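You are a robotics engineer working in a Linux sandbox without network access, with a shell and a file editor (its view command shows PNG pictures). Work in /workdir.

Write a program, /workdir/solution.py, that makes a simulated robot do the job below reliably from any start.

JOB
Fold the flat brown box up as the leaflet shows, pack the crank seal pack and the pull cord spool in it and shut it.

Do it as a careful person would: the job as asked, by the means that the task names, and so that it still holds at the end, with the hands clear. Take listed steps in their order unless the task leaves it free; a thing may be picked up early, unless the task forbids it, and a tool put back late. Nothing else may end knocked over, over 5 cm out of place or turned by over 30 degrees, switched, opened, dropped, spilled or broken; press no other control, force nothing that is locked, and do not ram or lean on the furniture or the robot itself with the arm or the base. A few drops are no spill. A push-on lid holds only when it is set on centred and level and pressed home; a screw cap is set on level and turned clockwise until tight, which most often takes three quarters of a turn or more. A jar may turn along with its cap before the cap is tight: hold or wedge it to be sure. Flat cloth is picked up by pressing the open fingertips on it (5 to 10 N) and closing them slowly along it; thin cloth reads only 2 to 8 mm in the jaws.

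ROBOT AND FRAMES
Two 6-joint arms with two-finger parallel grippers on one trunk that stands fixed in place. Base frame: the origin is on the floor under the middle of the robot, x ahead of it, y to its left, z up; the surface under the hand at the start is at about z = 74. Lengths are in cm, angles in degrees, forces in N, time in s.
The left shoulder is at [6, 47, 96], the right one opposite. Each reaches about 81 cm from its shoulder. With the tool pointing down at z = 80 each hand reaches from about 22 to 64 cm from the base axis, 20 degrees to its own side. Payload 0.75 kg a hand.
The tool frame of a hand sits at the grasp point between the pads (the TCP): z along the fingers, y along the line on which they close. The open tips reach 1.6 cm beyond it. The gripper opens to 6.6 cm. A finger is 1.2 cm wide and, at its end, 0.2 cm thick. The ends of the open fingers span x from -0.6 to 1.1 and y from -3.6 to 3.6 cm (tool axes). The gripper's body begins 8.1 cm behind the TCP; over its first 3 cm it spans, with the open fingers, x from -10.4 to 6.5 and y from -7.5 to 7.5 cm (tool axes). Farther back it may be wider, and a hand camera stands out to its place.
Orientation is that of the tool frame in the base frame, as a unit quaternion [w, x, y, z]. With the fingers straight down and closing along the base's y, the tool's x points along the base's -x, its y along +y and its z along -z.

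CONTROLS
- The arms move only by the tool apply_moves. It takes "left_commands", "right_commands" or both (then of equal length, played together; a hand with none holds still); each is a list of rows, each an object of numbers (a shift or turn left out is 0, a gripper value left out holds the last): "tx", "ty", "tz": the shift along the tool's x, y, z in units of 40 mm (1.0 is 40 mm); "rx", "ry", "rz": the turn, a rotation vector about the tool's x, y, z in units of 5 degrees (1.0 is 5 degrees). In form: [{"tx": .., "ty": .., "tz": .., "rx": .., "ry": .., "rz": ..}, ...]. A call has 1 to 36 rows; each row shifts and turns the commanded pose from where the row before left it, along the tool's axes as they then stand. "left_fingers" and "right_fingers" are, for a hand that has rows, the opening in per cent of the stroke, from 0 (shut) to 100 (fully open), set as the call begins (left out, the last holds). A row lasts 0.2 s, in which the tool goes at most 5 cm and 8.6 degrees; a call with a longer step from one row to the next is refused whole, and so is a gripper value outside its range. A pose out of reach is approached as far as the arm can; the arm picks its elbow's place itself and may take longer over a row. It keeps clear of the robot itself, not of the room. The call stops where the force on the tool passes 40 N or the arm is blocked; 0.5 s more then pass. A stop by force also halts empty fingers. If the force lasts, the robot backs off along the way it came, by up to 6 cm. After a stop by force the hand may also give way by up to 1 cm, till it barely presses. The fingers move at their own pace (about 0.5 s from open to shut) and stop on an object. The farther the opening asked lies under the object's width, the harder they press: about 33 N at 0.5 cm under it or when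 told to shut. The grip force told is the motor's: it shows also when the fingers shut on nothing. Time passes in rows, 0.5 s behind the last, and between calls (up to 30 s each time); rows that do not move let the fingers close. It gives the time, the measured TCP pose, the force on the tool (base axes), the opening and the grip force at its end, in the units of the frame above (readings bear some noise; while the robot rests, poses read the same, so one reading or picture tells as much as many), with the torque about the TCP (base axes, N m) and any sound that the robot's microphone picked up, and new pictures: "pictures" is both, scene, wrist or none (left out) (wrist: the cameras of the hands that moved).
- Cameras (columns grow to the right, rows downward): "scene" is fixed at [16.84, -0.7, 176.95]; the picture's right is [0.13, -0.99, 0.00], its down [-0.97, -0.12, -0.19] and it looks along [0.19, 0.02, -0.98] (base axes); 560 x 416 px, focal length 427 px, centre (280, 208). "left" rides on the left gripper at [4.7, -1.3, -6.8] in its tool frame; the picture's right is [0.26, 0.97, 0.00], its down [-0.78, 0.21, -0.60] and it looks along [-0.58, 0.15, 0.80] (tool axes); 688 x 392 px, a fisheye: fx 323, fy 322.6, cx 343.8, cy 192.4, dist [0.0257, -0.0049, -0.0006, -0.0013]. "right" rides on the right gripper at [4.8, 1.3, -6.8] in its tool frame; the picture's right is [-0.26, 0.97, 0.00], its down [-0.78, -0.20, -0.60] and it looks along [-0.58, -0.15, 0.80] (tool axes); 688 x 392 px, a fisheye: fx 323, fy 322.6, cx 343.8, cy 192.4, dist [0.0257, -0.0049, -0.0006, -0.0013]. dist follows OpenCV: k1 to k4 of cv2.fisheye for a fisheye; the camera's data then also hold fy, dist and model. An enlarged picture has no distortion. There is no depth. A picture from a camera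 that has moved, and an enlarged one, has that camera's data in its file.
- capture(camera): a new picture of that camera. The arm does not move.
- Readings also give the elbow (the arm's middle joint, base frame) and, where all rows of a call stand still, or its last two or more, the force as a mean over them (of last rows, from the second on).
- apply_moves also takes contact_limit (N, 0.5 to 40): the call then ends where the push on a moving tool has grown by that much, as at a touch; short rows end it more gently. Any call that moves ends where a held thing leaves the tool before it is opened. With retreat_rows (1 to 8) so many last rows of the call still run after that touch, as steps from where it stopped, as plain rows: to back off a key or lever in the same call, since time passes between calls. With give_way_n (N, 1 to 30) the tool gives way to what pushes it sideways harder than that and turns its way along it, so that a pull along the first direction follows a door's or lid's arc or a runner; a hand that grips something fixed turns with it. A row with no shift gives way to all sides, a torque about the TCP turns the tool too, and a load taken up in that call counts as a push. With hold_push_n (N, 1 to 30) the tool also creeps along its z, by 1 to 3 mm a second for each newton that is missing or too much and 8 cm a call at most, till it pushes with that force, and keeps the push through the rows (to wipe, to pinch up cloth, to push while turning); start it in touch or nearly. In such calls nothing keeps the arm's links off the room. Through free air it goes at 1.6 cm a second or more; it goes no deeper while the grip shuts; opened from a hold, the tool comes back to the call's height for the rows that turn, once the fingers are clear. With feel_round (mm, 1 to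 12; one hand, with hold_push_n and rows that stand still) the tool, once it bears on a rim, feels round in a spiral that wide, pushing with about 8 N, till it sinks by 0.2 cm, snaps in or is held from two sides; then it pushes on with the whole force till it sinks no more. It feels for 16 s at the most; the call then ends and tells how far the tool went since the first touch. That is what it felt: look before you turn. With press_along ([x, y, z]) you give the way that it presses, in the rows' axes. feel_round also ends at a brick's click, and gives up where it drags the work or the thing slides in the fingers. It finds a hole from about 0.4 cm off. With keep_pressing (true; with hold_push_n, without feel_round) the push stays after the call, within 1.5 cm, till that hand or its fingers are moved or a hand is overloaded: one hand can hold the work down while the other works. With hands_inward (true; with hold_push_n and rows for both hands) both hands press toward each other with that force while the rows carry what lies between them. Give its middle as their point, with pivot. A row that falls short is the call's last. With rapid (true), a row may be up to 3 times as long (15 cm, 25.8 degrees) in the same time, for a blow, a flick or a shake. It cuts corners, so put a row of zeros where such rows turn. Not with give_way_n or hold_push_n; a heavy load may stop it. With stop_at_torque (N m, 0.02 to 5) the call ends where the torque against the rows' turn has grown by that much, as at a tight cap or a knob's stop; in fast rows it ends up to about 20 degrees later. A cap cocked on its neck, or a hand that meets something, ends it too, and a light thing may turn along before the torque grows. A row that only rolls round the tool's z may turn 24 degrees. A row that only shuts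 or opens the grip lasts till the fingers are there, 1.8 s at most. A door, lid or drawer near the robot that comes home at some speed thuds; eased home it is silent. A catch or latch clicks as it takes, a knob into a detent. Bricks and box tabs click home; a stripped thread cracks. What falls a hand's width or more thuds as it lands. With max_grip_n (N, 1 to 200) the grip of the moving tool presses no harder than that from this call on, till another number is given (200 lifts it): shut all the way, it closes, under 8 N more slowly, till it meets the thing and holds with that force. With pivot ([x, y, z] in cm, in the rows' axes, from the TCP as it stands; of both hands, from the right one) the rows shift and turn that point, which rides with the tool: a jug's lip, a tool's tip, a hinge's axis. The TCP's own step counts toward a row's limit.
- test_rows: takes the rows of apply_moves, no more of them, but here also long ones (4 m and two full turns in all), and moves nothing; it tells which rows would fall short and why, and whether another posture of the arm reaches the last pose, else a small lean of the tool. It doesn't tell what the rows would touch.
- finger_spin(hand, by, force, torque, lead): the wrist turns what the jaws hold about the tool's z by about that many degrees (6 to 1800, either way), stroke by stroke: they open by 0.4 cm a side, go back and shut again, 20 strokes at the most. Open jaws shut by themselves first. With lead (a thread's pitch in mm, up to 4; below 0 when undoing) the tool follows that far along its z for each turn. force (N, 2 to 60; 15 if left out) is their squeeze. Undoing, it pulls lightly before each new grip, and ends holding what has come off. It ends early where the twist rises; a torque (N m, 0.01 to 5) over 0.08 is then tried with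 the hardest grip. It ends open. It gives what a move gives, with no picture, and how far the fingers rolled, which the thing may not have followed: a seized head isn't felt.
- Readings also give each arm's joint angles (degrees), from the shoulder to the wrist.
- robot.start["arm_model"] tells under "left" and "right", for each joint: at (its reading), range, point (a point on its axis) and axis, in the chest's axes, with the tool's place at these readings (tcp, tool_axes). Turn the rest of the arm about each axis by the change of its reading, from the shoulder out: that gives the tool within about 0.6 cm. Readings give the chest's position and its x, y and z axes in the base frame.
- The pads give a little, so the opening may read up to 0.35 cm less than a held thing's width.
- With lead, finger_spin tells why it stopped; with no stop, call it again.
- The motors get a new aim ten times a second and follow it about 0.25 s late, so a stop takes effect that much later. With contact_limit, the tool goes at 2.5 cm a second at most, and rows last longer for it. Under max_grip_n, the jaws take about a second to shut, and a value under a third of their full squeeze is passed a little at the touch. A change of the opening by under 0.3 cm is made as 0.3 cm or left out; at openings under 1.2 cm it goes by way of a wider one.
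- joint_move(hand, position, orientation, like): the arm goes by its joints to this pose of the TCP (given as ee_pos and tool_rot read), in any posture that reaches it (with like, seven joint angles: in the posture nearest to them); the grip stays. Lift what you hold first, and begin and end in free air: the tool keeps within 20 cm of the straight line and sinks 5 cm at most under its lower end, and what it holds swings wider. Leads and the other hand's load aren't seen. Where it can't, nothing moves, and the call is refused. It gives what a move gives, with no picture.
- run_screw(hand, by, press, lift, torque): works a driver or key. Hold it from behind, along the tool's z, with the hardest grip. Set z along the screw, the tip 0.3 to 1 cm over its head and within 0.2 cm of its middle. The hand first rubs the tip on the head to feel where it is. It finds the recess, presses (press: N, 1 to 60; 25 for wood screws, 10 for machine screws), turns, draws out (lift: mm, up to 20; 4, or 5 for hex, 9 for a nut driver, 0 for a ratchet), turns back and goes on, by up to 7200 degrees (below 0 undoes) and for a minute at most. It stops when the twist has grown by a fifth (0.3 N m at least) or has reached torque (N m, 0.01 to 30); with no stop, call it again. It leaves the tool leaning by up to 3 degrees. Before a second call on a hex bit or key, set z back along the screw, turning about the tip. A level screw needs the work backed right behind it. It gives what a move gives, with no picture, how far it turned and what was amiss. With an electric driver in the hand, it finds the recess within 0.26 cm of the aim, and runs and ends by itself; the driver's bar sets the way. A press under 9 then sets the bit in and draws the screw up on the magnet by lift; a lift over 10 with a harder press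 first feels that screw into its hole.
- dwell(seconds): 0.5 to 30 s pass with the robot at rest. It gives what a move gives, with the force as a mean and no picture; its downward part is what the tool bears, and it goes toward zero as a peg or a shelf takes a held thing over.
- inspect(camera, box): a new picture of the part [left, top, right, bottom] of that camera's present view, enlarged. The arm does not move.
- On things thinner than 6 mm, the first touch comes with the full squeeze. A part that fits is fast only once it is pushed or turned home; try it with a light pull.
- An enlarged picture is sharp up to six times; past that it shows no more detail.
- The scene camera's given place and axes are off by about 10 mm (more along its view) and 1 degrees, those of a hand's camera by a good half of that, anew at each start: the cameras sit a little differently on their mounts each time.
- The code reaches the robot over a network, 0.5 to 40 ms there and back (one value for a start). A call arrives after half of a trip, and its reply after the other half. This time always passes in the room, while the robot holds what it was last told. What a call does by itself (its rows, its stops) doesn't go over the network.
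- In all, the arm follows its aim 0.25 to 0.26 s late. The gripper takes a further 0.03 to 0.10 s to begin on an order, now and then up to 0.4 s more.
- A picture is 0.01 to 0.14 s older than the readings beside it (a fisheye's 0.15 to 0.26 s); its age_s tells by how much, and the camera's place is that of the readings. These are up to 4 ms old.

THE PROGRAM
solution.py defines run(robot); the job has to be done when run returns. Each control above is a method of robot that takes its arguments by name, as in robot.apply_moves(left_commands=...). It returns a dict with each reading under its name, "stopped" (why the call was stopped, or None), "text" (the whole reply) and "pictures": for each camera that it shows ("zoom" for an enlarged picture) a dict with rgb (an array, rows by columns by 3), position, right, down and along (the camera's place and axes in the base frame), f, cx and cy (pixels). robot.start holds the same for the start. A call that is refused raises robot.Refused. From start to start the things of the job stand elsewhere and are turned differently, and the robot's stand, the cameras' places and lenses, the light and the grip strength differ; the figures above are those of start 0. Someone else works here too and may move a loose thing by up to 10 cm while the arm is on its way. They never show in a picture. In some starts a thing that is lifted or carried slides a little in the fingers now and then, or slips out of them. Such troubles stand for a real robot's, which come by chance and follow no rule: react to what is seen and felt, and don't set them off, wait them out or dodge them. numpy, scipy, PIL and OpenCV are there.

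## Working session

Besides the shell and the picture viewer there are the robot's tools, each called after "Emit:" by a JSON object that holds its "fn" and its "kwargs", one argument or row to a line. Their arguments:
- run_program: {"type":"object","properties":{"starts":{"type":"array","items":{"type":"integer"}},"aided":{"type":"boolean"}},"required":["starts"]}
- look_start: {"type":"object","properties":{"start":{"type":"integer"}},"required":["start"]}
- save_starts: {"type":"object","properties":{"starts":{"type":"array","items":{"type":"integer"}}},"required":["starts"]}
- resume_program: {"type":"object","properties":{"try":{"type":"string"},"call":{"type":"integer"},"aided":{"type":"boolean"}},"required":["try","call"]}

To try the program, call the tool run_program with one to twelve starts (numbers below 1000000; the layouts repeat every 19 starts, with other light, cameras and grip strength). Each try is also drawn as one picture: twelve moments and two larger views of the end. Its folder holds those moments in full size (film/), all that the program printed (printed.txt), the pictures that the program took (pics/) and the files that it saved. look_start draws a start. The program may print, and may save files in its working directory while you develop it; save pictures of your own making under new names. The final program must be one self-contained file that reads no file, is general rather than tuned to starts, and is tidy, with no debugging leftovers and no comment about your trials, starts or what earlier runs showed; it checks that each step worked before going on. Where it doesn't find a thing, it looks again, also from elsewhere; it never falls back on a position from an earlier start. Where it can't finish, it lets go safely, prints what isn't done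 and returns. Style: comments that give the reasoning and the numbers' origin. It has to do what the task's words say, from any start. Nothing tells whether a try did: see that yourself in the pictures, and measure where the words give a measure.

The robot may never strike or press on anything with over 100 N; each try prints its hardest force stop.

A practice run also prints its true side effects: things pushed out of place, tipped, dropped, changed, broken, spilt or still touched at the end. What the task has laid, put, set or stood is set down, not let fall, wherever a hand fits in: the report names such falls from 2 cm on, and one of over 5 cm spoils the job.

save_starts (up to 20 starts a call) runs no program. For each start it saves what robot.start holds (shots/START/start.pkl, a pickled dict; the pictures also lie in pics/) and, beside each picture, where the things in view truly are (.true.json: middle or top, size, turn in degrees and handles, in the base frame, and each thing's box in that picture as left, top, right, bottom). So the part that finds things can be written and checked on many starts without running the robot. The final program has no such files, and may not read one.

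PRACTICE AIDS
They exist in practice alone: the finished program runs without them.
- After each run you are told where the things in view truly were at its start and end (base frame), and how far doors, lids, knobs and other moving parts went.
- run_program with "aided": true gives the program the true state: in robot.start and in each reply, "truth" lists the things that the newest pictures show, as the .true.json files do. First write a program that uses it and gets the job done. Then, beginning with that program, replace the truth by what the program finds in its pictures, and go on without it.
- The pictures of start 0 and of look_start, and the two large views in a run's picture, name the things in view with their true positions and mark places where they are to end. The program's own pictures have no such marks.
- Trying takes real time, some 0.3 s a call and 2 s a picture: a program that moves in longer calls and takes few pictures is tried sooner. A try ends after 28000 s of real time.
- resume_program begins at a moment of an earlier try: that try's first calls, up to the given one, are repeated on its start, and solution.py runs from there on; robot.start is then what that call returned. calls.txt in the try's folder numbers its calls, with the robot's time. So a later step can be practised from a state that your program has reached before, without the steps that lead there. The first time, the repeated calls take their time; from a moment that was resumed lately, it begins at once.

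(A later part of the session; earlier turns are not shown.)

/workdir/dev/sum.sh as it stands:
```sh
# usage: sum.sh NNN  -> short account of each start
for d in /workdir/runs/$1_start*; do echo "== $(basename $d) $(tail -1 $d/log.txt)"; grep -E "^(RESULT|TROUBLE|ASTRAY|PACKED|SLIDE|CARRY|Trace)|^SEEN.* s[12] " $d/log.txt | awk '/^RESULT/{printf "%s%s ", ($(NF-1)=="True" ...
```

```bash
cd /workdir; sh dev/sum.sh 064 | cut -c1-420 | sed 's/(the readings are.*\?\]//'; awk '/STEP roll/,0' runs/064_start57/log.txt | cut -c1-200 | head -48
```

```text
== 064_start28 END cpu91
13.9 35.0 91.9 S 10.6 30.4 89.1 89.5 87.3 S 87.3 87.0 2.1 44.4 2 0.2 2.1 37.3 67.3 92.9 67.7 92.8 57.5 C [PACKED crank seal pack [-2.24  0.72  0.  ] 0.017498737048779675] C [PACKED pull cord spool [3.68 0.32 0.  ] 0.0] 177.4 
== 064_start31 END cpu114
C 10.9 35.0 91.8 4.9 7.7 16.0 27.7 87.5 S 89.6 90.1 86.6 87.0 2.2 45.2 2 2.1 37.4 67.2 91.2 67.5 91.6 58.1 C [PACKED crank seal pack [-2.25  0.4   0.  ] 0.018179054694934835] C [PACKED pull cord spool [4.27 0.32 0.  ] 0.0] 177.0 
== 064_start32 END cpu95
3.4 10.8 29.9 S 89.1 9.9 35.7 88.9 89.8 S 90.0 87.2 87.0 2.0 45.4 S 2 2.2 37.2 67.2 92.6 67.2 92.1 57.8 C [PACKED crank seal pack [-2.17  0.76  0.  ] 0.027790299336210543] C [TROUBLE carrying the pull cord spool was stopped (stopped in row 7 (right hand): the held thing left the tool;] [PACKED pull cord spool [-11.69 -13.55   0.  ] 0.0] C [PACKED pull cord spool [3.82 0.18 0.  ] 0.0] 177.2 
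== 064_start37 END cpu101
11.2 34.5 91.2 S 5.0 6.2 12.2 30.2 89.8 89.0 S 89.7 86.7 87.0 1.5 45.7 2 2.2 38.1 67.4 92.7 S 67.2 89.3 91.0 58.4 C [PACKED crank seal pack [-2.2   0.45  0.  ] 0.00022031782363726162] C [PACKED pull cord spool [4.05 0.22 0.  ] 0.0] 177.5 
== 064_start57 END cpu88
S 8.3 34.9 90.9 8.8 28.9 89.9 89.6 87.1 S 86.6 86.6 1.7 44.6 0 [TROUBLE the right hand was stopped (stopped in row 3 (right hand): the force on the tool passed its limit at 4] !0 S S 0 [TROUBLE the right hand was stopped (stopped in row 5 (right hand): the arm was blocked; the commanded pose is ] !0 [TROUBLE failed to roll the front wall over the ears] 
== 064_start58 END cpu109
9.0 34.5 C 90.9 S 8.1 8.4 28.6 90.9 89.5 89.5 S 87.0 87.0 1.4 50.9 2 2.0 36.1 67.8 95.7 67.5 90.5 58.1 C [PACKED crank seal pack [-2.08  0.35  0.  ] 0.017397513661124367] C [PACKED pull cord spool [4.11 0.14 0.  ] 0.0] 177.5 
== 064_start59 END cpu144
[ASTRAY right] C S S S S S S S 13.9 32.2 91.1 S C S 13.9 30.1 91.1 89.8 S 89.7 86.5 87.0 2.1 45.0 2 2.1 36.9 67.2 94.5 66.8 93.0 57.0 C [PACKED crank seal pack [-2.3   0.31  0.  ] 0.0034505185963474693] C [PACKED pull cord spool [3.43 0.46 0.  ] 0.0] 177.4 
== 064_start63 END cpu104
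11.1 S S S S 33.6 89.8 S [TROUBLE the right hand was stopped (out of reach)] !1.0 [TROUBLE the right hand was stopped (out of reach)] !0.6 14.6 25.3 90.2 S 86.7 S 89.8 86.7 86.7 2.2 44.9 0 [ASTRAY right] [TROUBLE the right hand was stopped (stopped in row 3 (right hand): the force on the tool passed its limit at 4] !0 S [TROUBLE the right hand was stopped (stopped in row 5 (right hand): the force on the tool passed i
== 064_start65 END cpu127
C 8.9 35.6 92.2 S 8.9 29.4 89.3 S C S 89.5 89.8 86.6 86.6 1.4 46.2 2 1.2 38.7 68.2 97.0 66.9 94.8 59.3 C [PACKED crank seal pack [-2.05  0.94  0.  ] 0.008547555943864374] C [PACKED pull cord spool [3.93 0.23 0.  ] 0.0] 176.7 
== 064_start67 END cpu95
S 13.8 34.4 92.9 11.4 31.8 89.7 89.8 87.0 S 86.6 87.0 1.2 48.0 2 1.2 37.3 S 66.8 96.7 69.4 95.5 58.2 C [PACKED crank seal pack [-2.22  0.18  0.  ] 0.035457960988968175] C [PACKED pull cord spool [4.   0.42 0.  ] 0.0] 177.6 
== 064_start71 END cpu142
C C S 6.2 11.1 23.4 31.6 91.1 10.1 30.3 89.1 S 87.1 S 89.7 86.7 86.6 1.7 47.4 2 2.1 38.1 S 68.5 96.5 S 67.6 94.8 58.9 C [PACKED crank seal pack [-2.16  0.35  0.  ] 0.0008287642929579884] C [PACKED pull cord spool [3.9 0.2 0. ] 0.0] 177.0 
== 064_start72 END cpu98
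S 11.2 35.4 92.2 11.3 30.5 89.5 S 87.0 89.7 87.1 S 86.9 2.3 45.1 S 2 2.2 37.2 68.2 93.2 67.4 93.7 58.0 C [PACKED crank seal pack [-2.27  0.22  0.  ] 0.017846901698262706] C [PACKED pull cord spool [4.04 0.06 0.  ] 0.0] 177.3 
STEP roll the front wall over the ears call 276 t490 cpu69 {'side+': 89, 'front': 45, 'fe+': 89, 'top': 15, 'inner': 1, 'be+': 88, 'side-': 90, 'fe-': 88, 'be-': 88}
PLAN 1.53 [38.04  7.99 -7.72] () [0.33]
WAY 0 right 0.32579325192247444
#277 t492 n5 R[  0.   -22.29   7.92] e[-0.01 -0.02  0.23] F[-3 -4  1] o6.6
SEEN #280 S+R s0 fit320 mis0.0 [38.03  7.92 -7.8 ] d[-0.17 -0.18  0.2 ] top 10.0~1.5(15.4) inner 7.5~1.5(1.4) cpu70
#281 t495 n1 L[-0.39  4.49  0.3 ] e[0.42 0.44 0.02] F[-4  1 19] o0.0
#282 t497 n5 R[  0.   -16.96   2.93] e[ 0.05 -0.12  0.07] F[-3 -4  4] o6.6
#283 t499 n11 R[  0.   -10.86   6.27] e[ 0.22 -0.24  0.1 ] F[-4 -7  2] o6.6 front=82 top=16
#284 t501 n4 R[ 0.   -9.66  6.2 ] e[-0.26  0.09 -0.11] F[-3 -9  3] o6.6 front=90 fe+=90 top=24 inner=4 fe-=90
#285 t502 n2 R[ 0.   -9.22  6.09] e[-0.3   0.03 -0.22] F[-1 -7  4] o6.6 top=33 inner=8
#286 t503 n2 R[ 0.   -8.72  5.91] e[-0.3  -0.17 -0.24] F[-3 -8  6] o6.6 top=43 inner=10
#287 t504 n2 R[ 0.   -8.27  5.55] e[-0.31 -0.36 -0.31] F[-4 -6  8] o6.6 top=57
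#288 t505 n3 R[ 0.   -7.83  5.05] e[-0.31 -0.53 -0.64] F[-3 -7  8] o6.6 top=84
#289 t506 n3 R[ 0.   -7.42  4.49] e[-0.21 -0.74 -0.49] F[-3 -8  9] o6.6 top=95 inner=11
#290 t508 n7 R[ 0.   -5.45  4.23] e[ 0.07 -0.67 -0.55] F[-2 -6  5] o6.6 inner=7
#291 t509 n3 R[ 0.   -5.41  4.05] e[ 0.14 -0.37 -0.15] F[-4 -8  5] o5.7 front=88 top=97 inner=11
#292 t510 n3 R[ 0.   -5.71  3.32] e[ 0.23 -0.21  0.13] F[-5 -9  6] o4.8 inner=27
#293 t512 n3 R[ 0.   -6.2   2.54] e[0.22 0.05 0.39] F[-3 -4  2] o3.7 side+=90 inner=43 stopped in row 3 (right hand): the held thing left the tool; the commanded pose is now the measured one
#294 t512 n1 R[ 0.   -6.2   2.54] e[ 0.14 -0.13  0.15] F[2 3 3] o3.7 inner=47
#295 t513 n1 L[0.05 4.92 0.36] e[ 0.18 -0.23  0.14] F[-1  1 -2] o0.0 inner=48
#296 t515 n3 R[ 0.   -6.79  2.08] e[0.19 0.05 0.51] F[ -4 -10   1] o2.6 inner=58 stopped in row 3 (right hand): the held thing left the tool; the commanded pose is now the measured one
#297 t516 n1 R[ 0.   -6.79  2.08] e[ 0.16 -0.06  0.45] F[-3 -5  4] o2.6 box[38.2  7.8 -8. ]
#298 t519 n13 R[ 0.   -7.33  2.7 ] e[0.02 0.22 0.6 ] F[ 4  7 -2] o1.1 front=90 top=70 back=3 inner=105 box[38.1  8.1 -8. ]
#299 t520 n4 R[ 0.   -7.33  2.7 ] e[0.02 0.21 0.61] F[ 3  8 -3] o1.1
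#300 t521 n3 R[ 0.   -7.33  2.5 ] e[-0.09  0.05  0.14] F[ 2  3 10] o1.1 back=0 inner=106
#301 t522 n3 R[ 0.   -7.33  2.3 ] e[-0.08  0.06  0.31] F[ 0  1 16] o1.1
#302 t524 n3 R[ 0.   -7.33  2.1 ] e[-0.09  0.04  0.48] F[-1 -2 20] o1.1
#303 t524 n2 R[ 0.   -7.33  1.8 ] e[-0.08  0.03  0.77] F[-4 -7 21] o1.1
#304 t526 n3 R[-0.08 -7.3   2.57] e[-0.05  0.03  0.21] F[ 0  0 -4] o0.9 inner=110
#305 t528 n3 R[-0.08 -7.3   2.57] e[-0.05  0.21  0.61] F[ 1  2 -2] o3.0 front=87 top=68 inner=81 box[37.9  7.7 -8. ]
#306 t529 n5 R[ 0.   -7.33  9.  ] e[-0.15  0.01  0.17] F[ 0  0 -3] o3.0 front=52 fe+=88 top=55 inner=62 fe-=88 box[37.8  7.2 -8. ]
SEEN #309 S+R s0 fit314 mis0.0 [37.52  7.01 -8.13] d[-0.28 -0.19 -0.13] front 51.2~0.7(51.7) top 65.5~2.2(55.2) inner 48.1~2.9(61.6) side+ 91.0~0.5(90.1) fe+ 89.4~6.0(88.5) side- 82.8~0.9(90.1) fe- 89
RESULT roll the front wall over the ears True 0
PLAN 1.3 [37.52  7.01 -8.13] () [0.1]
WAY 0 right 0.10239880431613024
#310 t536 n19 R[  0.   -15.2    8.36] e[-0.17  0.26  0.73] F[-1  0  3] o6.6
SEEN #313 S+R s0 fit374 mis0.0 [37.5   7.05 -8.15] d[-0.3  -0.15 -0.15] top 64.7~2.1(55.2) inner 51.0~2.4(61.6) fe+ 89.3~6.0(88.5) side- 83.3~0.4(90.1) fe- 88.4~5.8(88.3) cpu72
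#314 t540 n6 R[ 0.   -9.71  5.87] e[0.02 0.01 0.32] F[-3 -6  3] o6.6
#315 t542 n8 R[ 0.   -5.3   6.44] e[-0.11 -0.07  0.12] F[-4 -7  1] o6.6 front=59 back=2 be+=90 box[38.2  9.1 -9. ]
#316 t544 n6 R[ 0.   -5.41  4.05] e[0.04 0.19 0.91] F[ -4 -10  10] o5.8 front=61 fe+=94 top=49 back=0 inner=70 fe-=95 box[38.3  9.4 -9. ]
#317 t545 n3 R[ 0.   -5.71  3.32] e[0.11 0.9  1.85] F[-3 -3 13] o5.1 side+=92 front=69 fe+=101 top=27 inner=92 side-=92 fe-=102
#318 t546 n3 R[ 0.   -6.2   2.54] e[0.11 1.49 2.82] F[-4 -5 15] o4.8 front=73 fe+=103 top=8 inner=110 fe-=104
#319 t547 n3 R[ 0.   -6.79  2.08] e[0.09 1.94 3.26] F[-3  2 18] o4.8 top=10 inner=108
#320 t551 n13 R[ 0.   -7.33  2.7 ] e[0.05 1.49 2.72] F[2 6 4] o4.2 front=75 fe+=104 box[38.1  8.5 -9. ]
#321 t552 n4 R[ 0.   -7.33  2.7 ] e[0.05 1.46 2.76] F[ 4 11  7] o4.2 top=14 inner=104
#322 t553 n3 R[ 0.   -7.33  2.5 ] e[0.05 1.45 2.91] F[-5 -8 21] o4.2
#323 t554 n3 R[ 0.   -7.33  2.3 ] e[0.06 1.47 3.07] F[-2  0 32] o4.2
#324 t555 n3 R[ 0.   -7.33  2.1 ] e[0.08 1.47 3.32] F[-3 -7  1] o4.8 front=74 fe+=103 top=39 inner=80 fe-=89 stopped in row 3 (right hand): the force on the tool passed its limit at 43 N (the readings
```

```bash
cd /workdir; ls; wc -l src/*; ls runs | tail -20
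```

```text
dev
frozen
geo.py
old
pics
runs
shots
solution.py
src
start0
      0 src/__pycache__
    154 src/a_math.py
    206 src/b_arm.py
    160 src/c_cam.py
    175 src/d_card.py
    107 src/dev.py
    137 src/e_find.py
    106 src/e_room.py
    210 src/e_scene.py
    321 src/f_rig.py
    343 src/g_acts.py
    132 src/h_steps.py
      1 src/head.txt
    163 src/i_plan.py
    181 src/j_eyes.py
    194 src/k_move.py
    160 src/l_job.py
   2750 total
063_start25
063_start26
063_start27
063_start28
063_start31
063_start32
063_start34
063_start35
064_start28
064_start31
064_start32
064_start37
064_start57
064_start58
064_start59
064_start63
064_start65
064_start67
064_start71
064_start72wc: src/__pycache__: Is a directory
```

```bash
cd /workdir; cat src/g_acts.py
```

```text
from f_rig import *  #dev


# ---------------------------------------------------------------- the folds
#
# A crease springs back to about 0.62 * (its greatest angle) - 4 degrees, once that angle has
# been held for 3.5 s (17 rows). So whatever has to stay square by itself is bent to some 155.
# The table is slippery: one hand presses the box down while the other works on it.

def mark(s):
    return "+" if s > 0 else "-"


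def pad_corner(R, outward):
    """The lowest point on the pad of that open finger which lies toward `outward` (tool frame)."""
    return TIP + (-0.49 * np.sign(round(R[2, 0], 1)), OPEN / 2 * np.sign(R[:, 1] @ outward), 0)


class Swing:
    """Stations for one open finger's pad that follows a panel round a crease on the table.

    With `guard`, the hand turns along the arc about its other finger, which so stays low and
    keeps the card behind the crease from rising.
    """

    def __init__(self, R, hinge, outward, guard=False):
        self.R, self.hinge, self.outward, self.guard = R, vec(*hinge, 0), vec(*outward, 0), guard
        self.pad = pad_corner(R, self.outward)

    def at(self, out, up, push=(0, 0, 0), turn=0.0):
        R = rot(turn * np.cross(self.outward, UP)) @ self.R
        return station(self.hinge + out * self.outward + up * UP, R, push, self.pad)

    def arc(self, angle, radius, inward=0.0, onward=0.0, sink=0.0):
        c, s = cosd(angle), sind(angle)
        push = (-inward * c - onward * s) * self.outward + (onward * c - inward * s) * UP
        up = radius * s - sink
        return self.at(radius * c, up, push, self.guard * np.degrees(up / OPEN))


@functools.lru_cache(None)
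def hold(hand, point, leans, force, opening=0.0):
    """Press on the flat card. Open jaws, with their two tips, also keep it from turning."""
    def at(z, push=0):
        return station((*point, z), attitude(*leans), (0, 0, -push))
    return Act(hand, at(9), opening).then(2, at(1.5), free=True).then(0.5, at(CARD), at(CARD, force))


def together(first, second):
    """Two acts with like legs, one for each hand, as one."""
    act = Act(first.hand, *first.starts[first.hand], helper=second.starts[second.hand])
    for (speed, paths, _, options), (_, others, _, _) in zip(first.legs, second.legs):
        act.then(speed, *paths[first.hand], other=others[second.hand], **options)
    return act


def pry(hand, swing, radius, height, end, force, brace=0.0):
    """Lift a panel by its free edge, which is `height` above the table.

    No finger fits under flat card. So a pad that leans like a ramp is pressed against the edge,
    hard enough for friction to carry it, and goes up the arc with it. The tip is held down while
    that push builds up, or it would ride over the edge.
    """
    begin = np.degrees(np.arcsin(np.clip(height / radius, 0, 1)))
    sink, down = min(height, 1.8), height < 1.2
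    out, low = radius * cosd(begin) + 0.5, radius * sind(begin) - sink

    def lifted(a, share=1.0):
        return swing.arc(a, radius, share * force * np.interp(a, (15, 70), (1, 0.4)), share * min(0.18 * (a - begin), 3.5), sink)

    act = Act(hand, swing.at(radius + 0.8, 9), OPEN).then(2, swing.at(out, low + 1.2), free=True)
    act.then(0.4, swing.at(out, low, -2 * down * UP), landing=down)
    act.then(0.4, swing.arc(begin, radius, force, -7 * down, sink), brace=brace)
    act.then(0.4, *map(lifted, np.linspace(begin, end, 5)), wait=8, brace=brace)
    act.then(0.6, lifted(0.7 * end, 0.5), swing.arc(0.5 * end, radius + 0.2, sink=sink), swing.at(radius + 0.9, 2), brace=brace)
    return act.then(2, swing.at(radius + 0.9, 9), free=True)


def side_swing(hand, s, lean, roll):
    # Leaning 11 degrees keeps the idle finger off the card.
    own = SIDE[hand]
    return Swing(attitude(-11 * s, -lean * own, roll * own), (HALF_U * s, 2 * own), (s, 0))


def lift_side(hand, swing, angle):
    """Two strokes bring a side to about 30 degrees, from where a finger gets behind it.

    The near side's edge is pushed away from the robot. Dragged that way, the holding hand would
    rise and let the box slide; so it braces itself against what the table's friction doesn't take.
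    """
    flat, near = angle < 7, swing.outward[0] < 0
    return pry(hand, swing, 5.77, 5.77 * sind(max(angle, 0)), 30 if flat else 66, 14, brace=0.6 * (flat and near))


def fold_side(hand, swing, angle):
    """Push a side over to 154 degrees. Its ears then lie on the walls and resist, hence 10 N."""
    out, low = 5.77 * cosd(angle) + 0.35, min(5.77 * sind(angle) - 1.5, 4)

    def over(a, push):
        return swing.arc(a - 3.5, 4.55, onward=push)

    act = Act(hand, swing.at(out + 0.8, 9), OPEN).then(1.5, swing.at(out + 0.8, low), free=True)
    act.then(0.5, swing.at(out, low), *(swing.arc(a, 5.77, 2, min(0.15 * (a - angle), 4), 1.4) for a in np.arange(angle + 8, 92, 13)))
    act.then(0.6, over(105, 4), over(120, 4.5), over(135, 6), over(146, 9), over(154, 10.5), wait=32)
    return act.then(0.9, over(135, 2), over(120, 2), over(100, 2), swing.at(2.85, 4.7), swing.at(2.85, 9))


def on_card(angles, panel, point, fingers, flip, **changes):
    """A station with the fingertips at a point of a panel, pointing as given in its frame."""
    p, R = fold({**angles, **changes})[panel]
    return station(p + R @ vec(point), R @ axes(fingers, (0, 0, flip)))


# One card between the pads reads 0.2, nothing 0.0.
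ONE_CARD = (0.08, 0.45)


def bend(hand, grip, angle, most, rest, wide):
    """Take a panel by its faces and turn it about its crease; grip(angle, back) gives the stations.

    Pushing won't do here: the crease that the panel hangs from is softer than its own.
    """
    act = Act(hand, grip(angle, 6), wide).then(1.5, grip(angle, 0), free=True)
    act.then(1, opening=0, wait=3, grip=ONE_CARD)
    act.then(0.7, *(grip(a, 0) for a in np.linspace(angle, most, 10)[1:]), wait=17, grip=ONE_CARD)
    act.then(0.7, *(grip(a, 0) for a in np.linspace(most, rest, 5)[1:]))
    return act.then(1, opening=2.6, wait=2).then(1.5, grip(rest, 6))


def fold_ear(hand, angles, s, t, flip):
    side, ear = "side" + mark(s), ("back ear" if t > 0 else "front ear") + mark(s)

    def grip(angle, back):
        return on_card(angles, ear, (s * (12.4 + 0.85 * back), t * 11.2, 0), (-s, 0, 0), flip, **{ear: angle, side: 89.5})

    # Folding the side has bent the ear backward; the open jaws gather in 20 degrees of that.
    return bend(hand, grip, max(angles[ear], min(angles[ear] + 20, 2)), 156, 88, 6)


def turn_wing(angles, s, tilt, flip):
    """A wing can be turned to 120 degrees in the grip; then the hand would meet the flap."""
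    wing, fingers = "wing" + mark(s), vec(-s * sind(tilt), -cosd(tilt), 0)

    def grip(angle, back):
        return on_card(angles, wing, vec(s * 12.2, 24, 0) - 1.2 * back * fingers, fingers, flip, **{wing: angle})

    return bend("left", grip, angles[wing], 120, 68, 4)


def pinch_wing(angles, s, tilt, flip):
    """Squeeze wing and lid together, 4.1 cm from their crease, to 166 degrees.

    That leaves the wing at about 94; under 87 it would jam on the side's top as the lid shuts.
    """
    lid = fold(angles)["lid"]

    def half(angle):
        return (180 - angle) / 2

    def width(angle):
        return 2 * (4.1 * sind(half(angle)) + CARD / 2 * cosd(half(angle)))

    def at(angle, back=0.0, v=23.3):
        c, n = cosd(half(angle)), sind(half(angle))
        middle = vec(-s * c, 0, n)
        R = axes(vec(0, -cosd(tilt), 0) + middle * sind(tilt), flip * vec(s * n, 0, c))
        corner = TIP + (0.49 * np.sign(R[:, 0] @ middle), 0, 0)
        point = vec(s * LID_HALF, v, 0) + middle * (4.1 * c - CARD / 2 * n - back)
        return station(lid[0] + lid[1] @ point, lid[1] @ R, contact=corner)

    first = 90 if angles["wing" + mark(s)] < 78 else 100
    act = Act("left", at(first, 4, 28), OPEN).then(1.2, at(first, 4), at(first, 1), free=True).then(0.6, at(first))
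    for angle in np.linspace(first, 166, 5)[1:]:
        act.then(0.8, at(angle), opening=width(angle), wait=1 if angle < 166 else 26)
    return act.then(1, at(105, 1.2), opening=OPEN).then(1.5, at(100, 3), at(100, 4, 29))


def turn_flap(angles, tilt, flip):
    """The flap is left at under 60 degrees, so that it presses on the front wall from inside."""
    fingers = vec(sind(tilt), -cosd(tilt), 0)

    def grip(angle, back):
        return on_card(angles, "flap", vec(0, 32, 0) - back * fingers, fingers, flip, flap=angle)

    return bend("left", grip, angles["flap"], 105, 59, 4)


def raise_wall(hand, swing, length, radius, push):
    """Slip a finger under the lifted end of the front wall or the lid, `length` from the crease, and stand it up."""
    act = Act(hand, swing.at(length + 1.5, 7), OPEN).then(1.5, swing.at(length + 1.2, 2.5), free=True)
    act.then(0.5, swing.at(length + 1, 0.55), swing.at(length - 0.9, 0.55))
    rise = ((75 / radius, length - 1.5), (150 / radius + 3, (length + radius) / 2 - 0.8), (30, radius))
    act.then(0.9, *(swing.arc(a, r, onward=push) for a, r in rise))
    act.then(0.4 + radius / 20, *(swing.arc(a, radius, onward=push) for a in (45, 60, 75, 90, 98)), wait=15)
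    return act.then(1.7, *(swing.arc(a, radius) for a in (78, 60, 42)), swing.arc(32, length + 2))


def roll_front(angles):
    """Roll the front wall over the ears and snap its tabs into their slots.

    One finger leads the inner wall round while the other, outside, keeps the front wall upright.
    """
    def on_inner(turn, radius, front=90):
        """A point (v, z) of the inner wall's outer face; `turn` is the bend of the two top creases together."""
        top = vec(0, 6.07) + 0.68 * vec(sind(turn / 2), cosd(turn / 2))
        point = top + radius * vec(sind(turn), cosd(turn)) + CARD / 2 * vec(-cosd(turn), sind(turn))
        return rot_z(90 - front)[:2, :2] @ point - (HALF_V, 0)

    def pad(point, tilt, opening=OPEN, turn=0.0, push=0.0):
        return station((0, *point), attitude(0, tilt, 0), push * vec(0, cosd(turn), -sind(turn)), TIP + (0, opening / 2, 0))

    def lead(turn, front=90, radius=4.6, push=0):
        return pad(on_inner(turn, radius, front), 35 - turn / 18, OPEN, turn, push)

    def upright(front, back=0.0):
        R, point = attitude(0, 35 + 0.62 * (90 - front), 0), rot_z(90 - front)[:2, :2] @ (-CARD / 2, 4.5)
        return station(vec(0, point[0] - HALF_V, point[1]) - back * R[:, 2], R, contact=TIP - (0, OPEN / 2, 0))

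    def astride(z, push=0):
        return station((0, -7.33, z), attitude(0, 0, 0), (0, 0, -push))

    front, bent = angles["front"], angles["top"] + angles["inner"]
    rolled = front > 75 and bent > 145
    if rolled:
        act = Act("right", astride(9), 5).then(1, astride(2.1), free=True)
    elif bent > 60:
        # The top has been bent before and has sprung back, so the outer finger has to stand the wall up.
        front = np.clip(front, 40, 80)
        act = Act("right", upright(front - 10, 6), OPEN).then(1.2, upright(front - 10))
        act.then(0.7, *map(upright, np.linspace(front, 88, 4)))
    else:
        front, bent = min(front, 60), max(bent, 15)
        act = Act("right", lead(bent - 10, front - 9, 8.7), OPEN).then(1.5, lead(bent - 10, front - 9, 1.4))
        act.then(0.7, *(lead(bent, angle, 1.4) for angle in np.linspace(front, 84, 5)))
        # Of the two top creases, the one that gives first grows softer and takes the whole bend. That
        # has to be the front wall's: so the finger pushes close to them, and drags outward as it goes.
        for turn, radius, push in ((30, 1.4, 11), (45, 1.5, 12), (60, 1.7, 11), (75, 1.9, 10),
                                   (90, 2.2, 9), (102, 2.6, 8), (100, 4.6, 4)):
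            if turn > bent:
                act.then(0.3, lead(turn, 90, radius, push))
    for turn, radius, tilt in () if rolled else ((110, 4.6, 20), (128, 4.6, 8), (146, 4.6, 0), (162, 4.4, -2)):
        point = on_inner(turn, radius)
        opening = (point[0] + 8.1) / cosd(tilt)
        act.then(0.5, pad(point, tilt, opening, turn, 3), opening=opening, wait=1)
    # The tabs drag on the bottom and lock unless the pinch also lifts them a little. Then a
    # light grip slides down and takes the inner wall along till they click.
    act.then(0.12, astride(2.1), astride(2.7), opening=0, wait=3).then(0.5, opening=0, wait=4, max_grip_n=13)
    for z, push in ((2.5, 5), (2.3, 10), (2.1, 14), (1.8, 16)):
        act.then(0.3, astride(z, push), wait=1)
    return act.then(1, relax=True, wait=3).then(1, opening=3, wait=3, max_grip_n=200).then(1.5, astride(9))


def shut_lid(angles, lean, roll):
    """Shut the lid with the wings inside the sides and the flap inside the front wall.

    The open left hand takes the back wall and the lid like a V-block. The right first keeps the
    box from sliding away, then tucks the flap in, and at last presses the lid home.
    `gape` is the lid's angle above level.
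    """
    def left(point, push=(0, 0)):
        return station((0, *point), attitude(0, -lean, 0), (0, *push), TIP - (0, OPEN / 2 + 0.13, 0))

    def right(point, push=0):
        return station((0, *point), attitude(0, 50, roll), (0, push, 0))

    def press(z, push=0):
        return station((0, -5.5, z), attitude(0, 25, roll), (0, 0, -push))

    def under(angle, radius):
        return left(vec(HALF_V, CARD / 2) + radius * vec(cosd(angle), sind(angle)) + CARD / 2 * vec(sind(angle), -cosd(angle)))

    def along(gape, distance, above=CARD / 2):
        return distance * vec(-cosd(gape), sind(gape)) + above * vec(sind(gape), cosd(gape))

    hinge = vec(HALF_V, 5.94)

    def on_lid(gape, distance):
        return left(hinge + along(gape, distance), along(gape, 0, -2.5))

    def on_flap(gape, flap, off=0.25):
        # Nearer the flap's crease than 3 cm, the push would bend the lid down instead.
        return hinge + along(gape, LID_LENGTH, 0) + along(gape - flap, np.interp(flap, (60, 112), (3.9, 3.3)), off)

    def steady(gape):
        return on_lid(gape, 4.3 / cosd(gape))

    first, flap = min(angles["back"] + 0.7 * angles["lid"], 70), angles["flap"]
    act = Act("left", under(first - 14, 27), OPEN, helper=(right((-11, 7)), 0.0))
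    act.then(1.2, under(first - 14, 24), under(first - 12, 18), other=[right((-8, 4.3))], free=True)
    act.then(1.2, *(under(a, r) for a, r in ((first, 18), (max(first, 55), 17), (70, 14.5), (82, 12), (90, 10.7))))
    # The flap's edge clears the front wall from a gape of 22; the finger sinks by some 3 more.
    act.then(0.4, *(on_lid(gape, 4.9) for gape in (75, 60, 50, 40, 33)))
    act.then(1.5, other=[right((-12, 6)), right(on_flap(30, flap, 2) - (3, 0)), right(on_flap(30, flap, 1.5))])
    for gape, angle, push in ((30, flap, 0), (30, 75, 0), (30, 92, 3), (30, 112, 5), (25, 112, 5), (20, 110, 4), (16, 104, 3)):
        act.then(0.5, steady(gape + 3 * (gape > 20)), other=[right(on_flap(gape, angle), push)])
    # Pressing the lid home on a flap that is still outside would bend that backward for good.
    act.then(1, steady(12), other=[right((-14, 9))],
             expect={"back": (88, 3), "lid": (83, 5), "flap": (92, 20), "back ear+": (89.5, 0.3), "back ear-": (89.5, 0.3)})
    act.then(1, other=[press(11), press(9.5)])
    act.then(0.3, steady(8), other=[press(6.1, 2)], wait=22)
    act.then(1, left((6, 10)), left((10, 16)))
    return act.then(1, other=[press(6.3), press(12)])


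def grip_side(hand, angles, s, lean, flip):
    """Take a standing side by its top, to slide the box."""
    side, fingers = "side" + mark(s), (-s * cosd(lean), -SIDE[hand] * sind(lean), 0)

    def at(u):
        # The grip squares the side up; pulled outward, it would lose some of its fold.
        return on_card(angles, side, (s * u, 2 * SIDE[hand], 0), fingers, flip, **{side: 90.5})
    return Act(hand, at(19), 3).then(1.5, at(13.4), free=True).then(1, opening=0, wait=3, grip=ONE_CARD)


def above_thing(tilt, z, spot=(0, 0, 0)):
    """The jaws across a thing's width, z above its foot; `tilt` leans the hand along its length."""
    return station((spot[0], spot[1], z + 0.5 * abs(sind(tilt))), rot_z(spot[2]) @ attitude(tilt, 0, 0))


# The pack is 5 wide and the spool 5.2; the pads give by up to 0.35.
ONE_THING = (4.3, 5.6)
# Carrying heights of the fingertips: clear of the other thing, and of the box's walls.
CARRY_LOW, CARRY_HIGH = 3.7, 8.0


def eyeing_thing(tilt, spot=(0, 0, 0)):
    """The hand's camera looks 36 degrees ahead of the fingers, so it sees a thing whole from a little behind it."""
    back = (3.5 + 0.15 * tilt) * vec(cosd(spot[2]), sind(spot[2]), 0)
    return above_thing(tilt, CARRY_HIGH, spot - back)


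def pick_up(hand, tilt, floor):
    act = Act(hand, eyeing_thing(tilt), OPEN)
    act.then(1.5, above_thing(tilt, CARRY_HIGH), above_thing(tilt, floor + 2.8), free=True)
    act.then(0.4, above_thing(tilt, floor + 0.45), free=True)
    return act.then(1, opening=0, wait=6, max_grip_n=25, grip=ONE_THING)


def set_down(hand, tilt, floor, spot=(0, 0, 0)):
    act = Act(hand, above_thing(tilt, CARRY_HIGH, spot), 5.2)
    act.then(1.2, above_thing(tilt, floor + 1.8, spot), grip=ONE_THING).then(0.4, above_thing(tilt, floor + 0.35, spot), wait=1)
    act.then(1, opening=OPEN, wait=3, max_grip_n=200)
    return act.then(1.2, above_thing(tilt, CARRY_HIGH, spot), eyeing_thing(tilt, spot))
```

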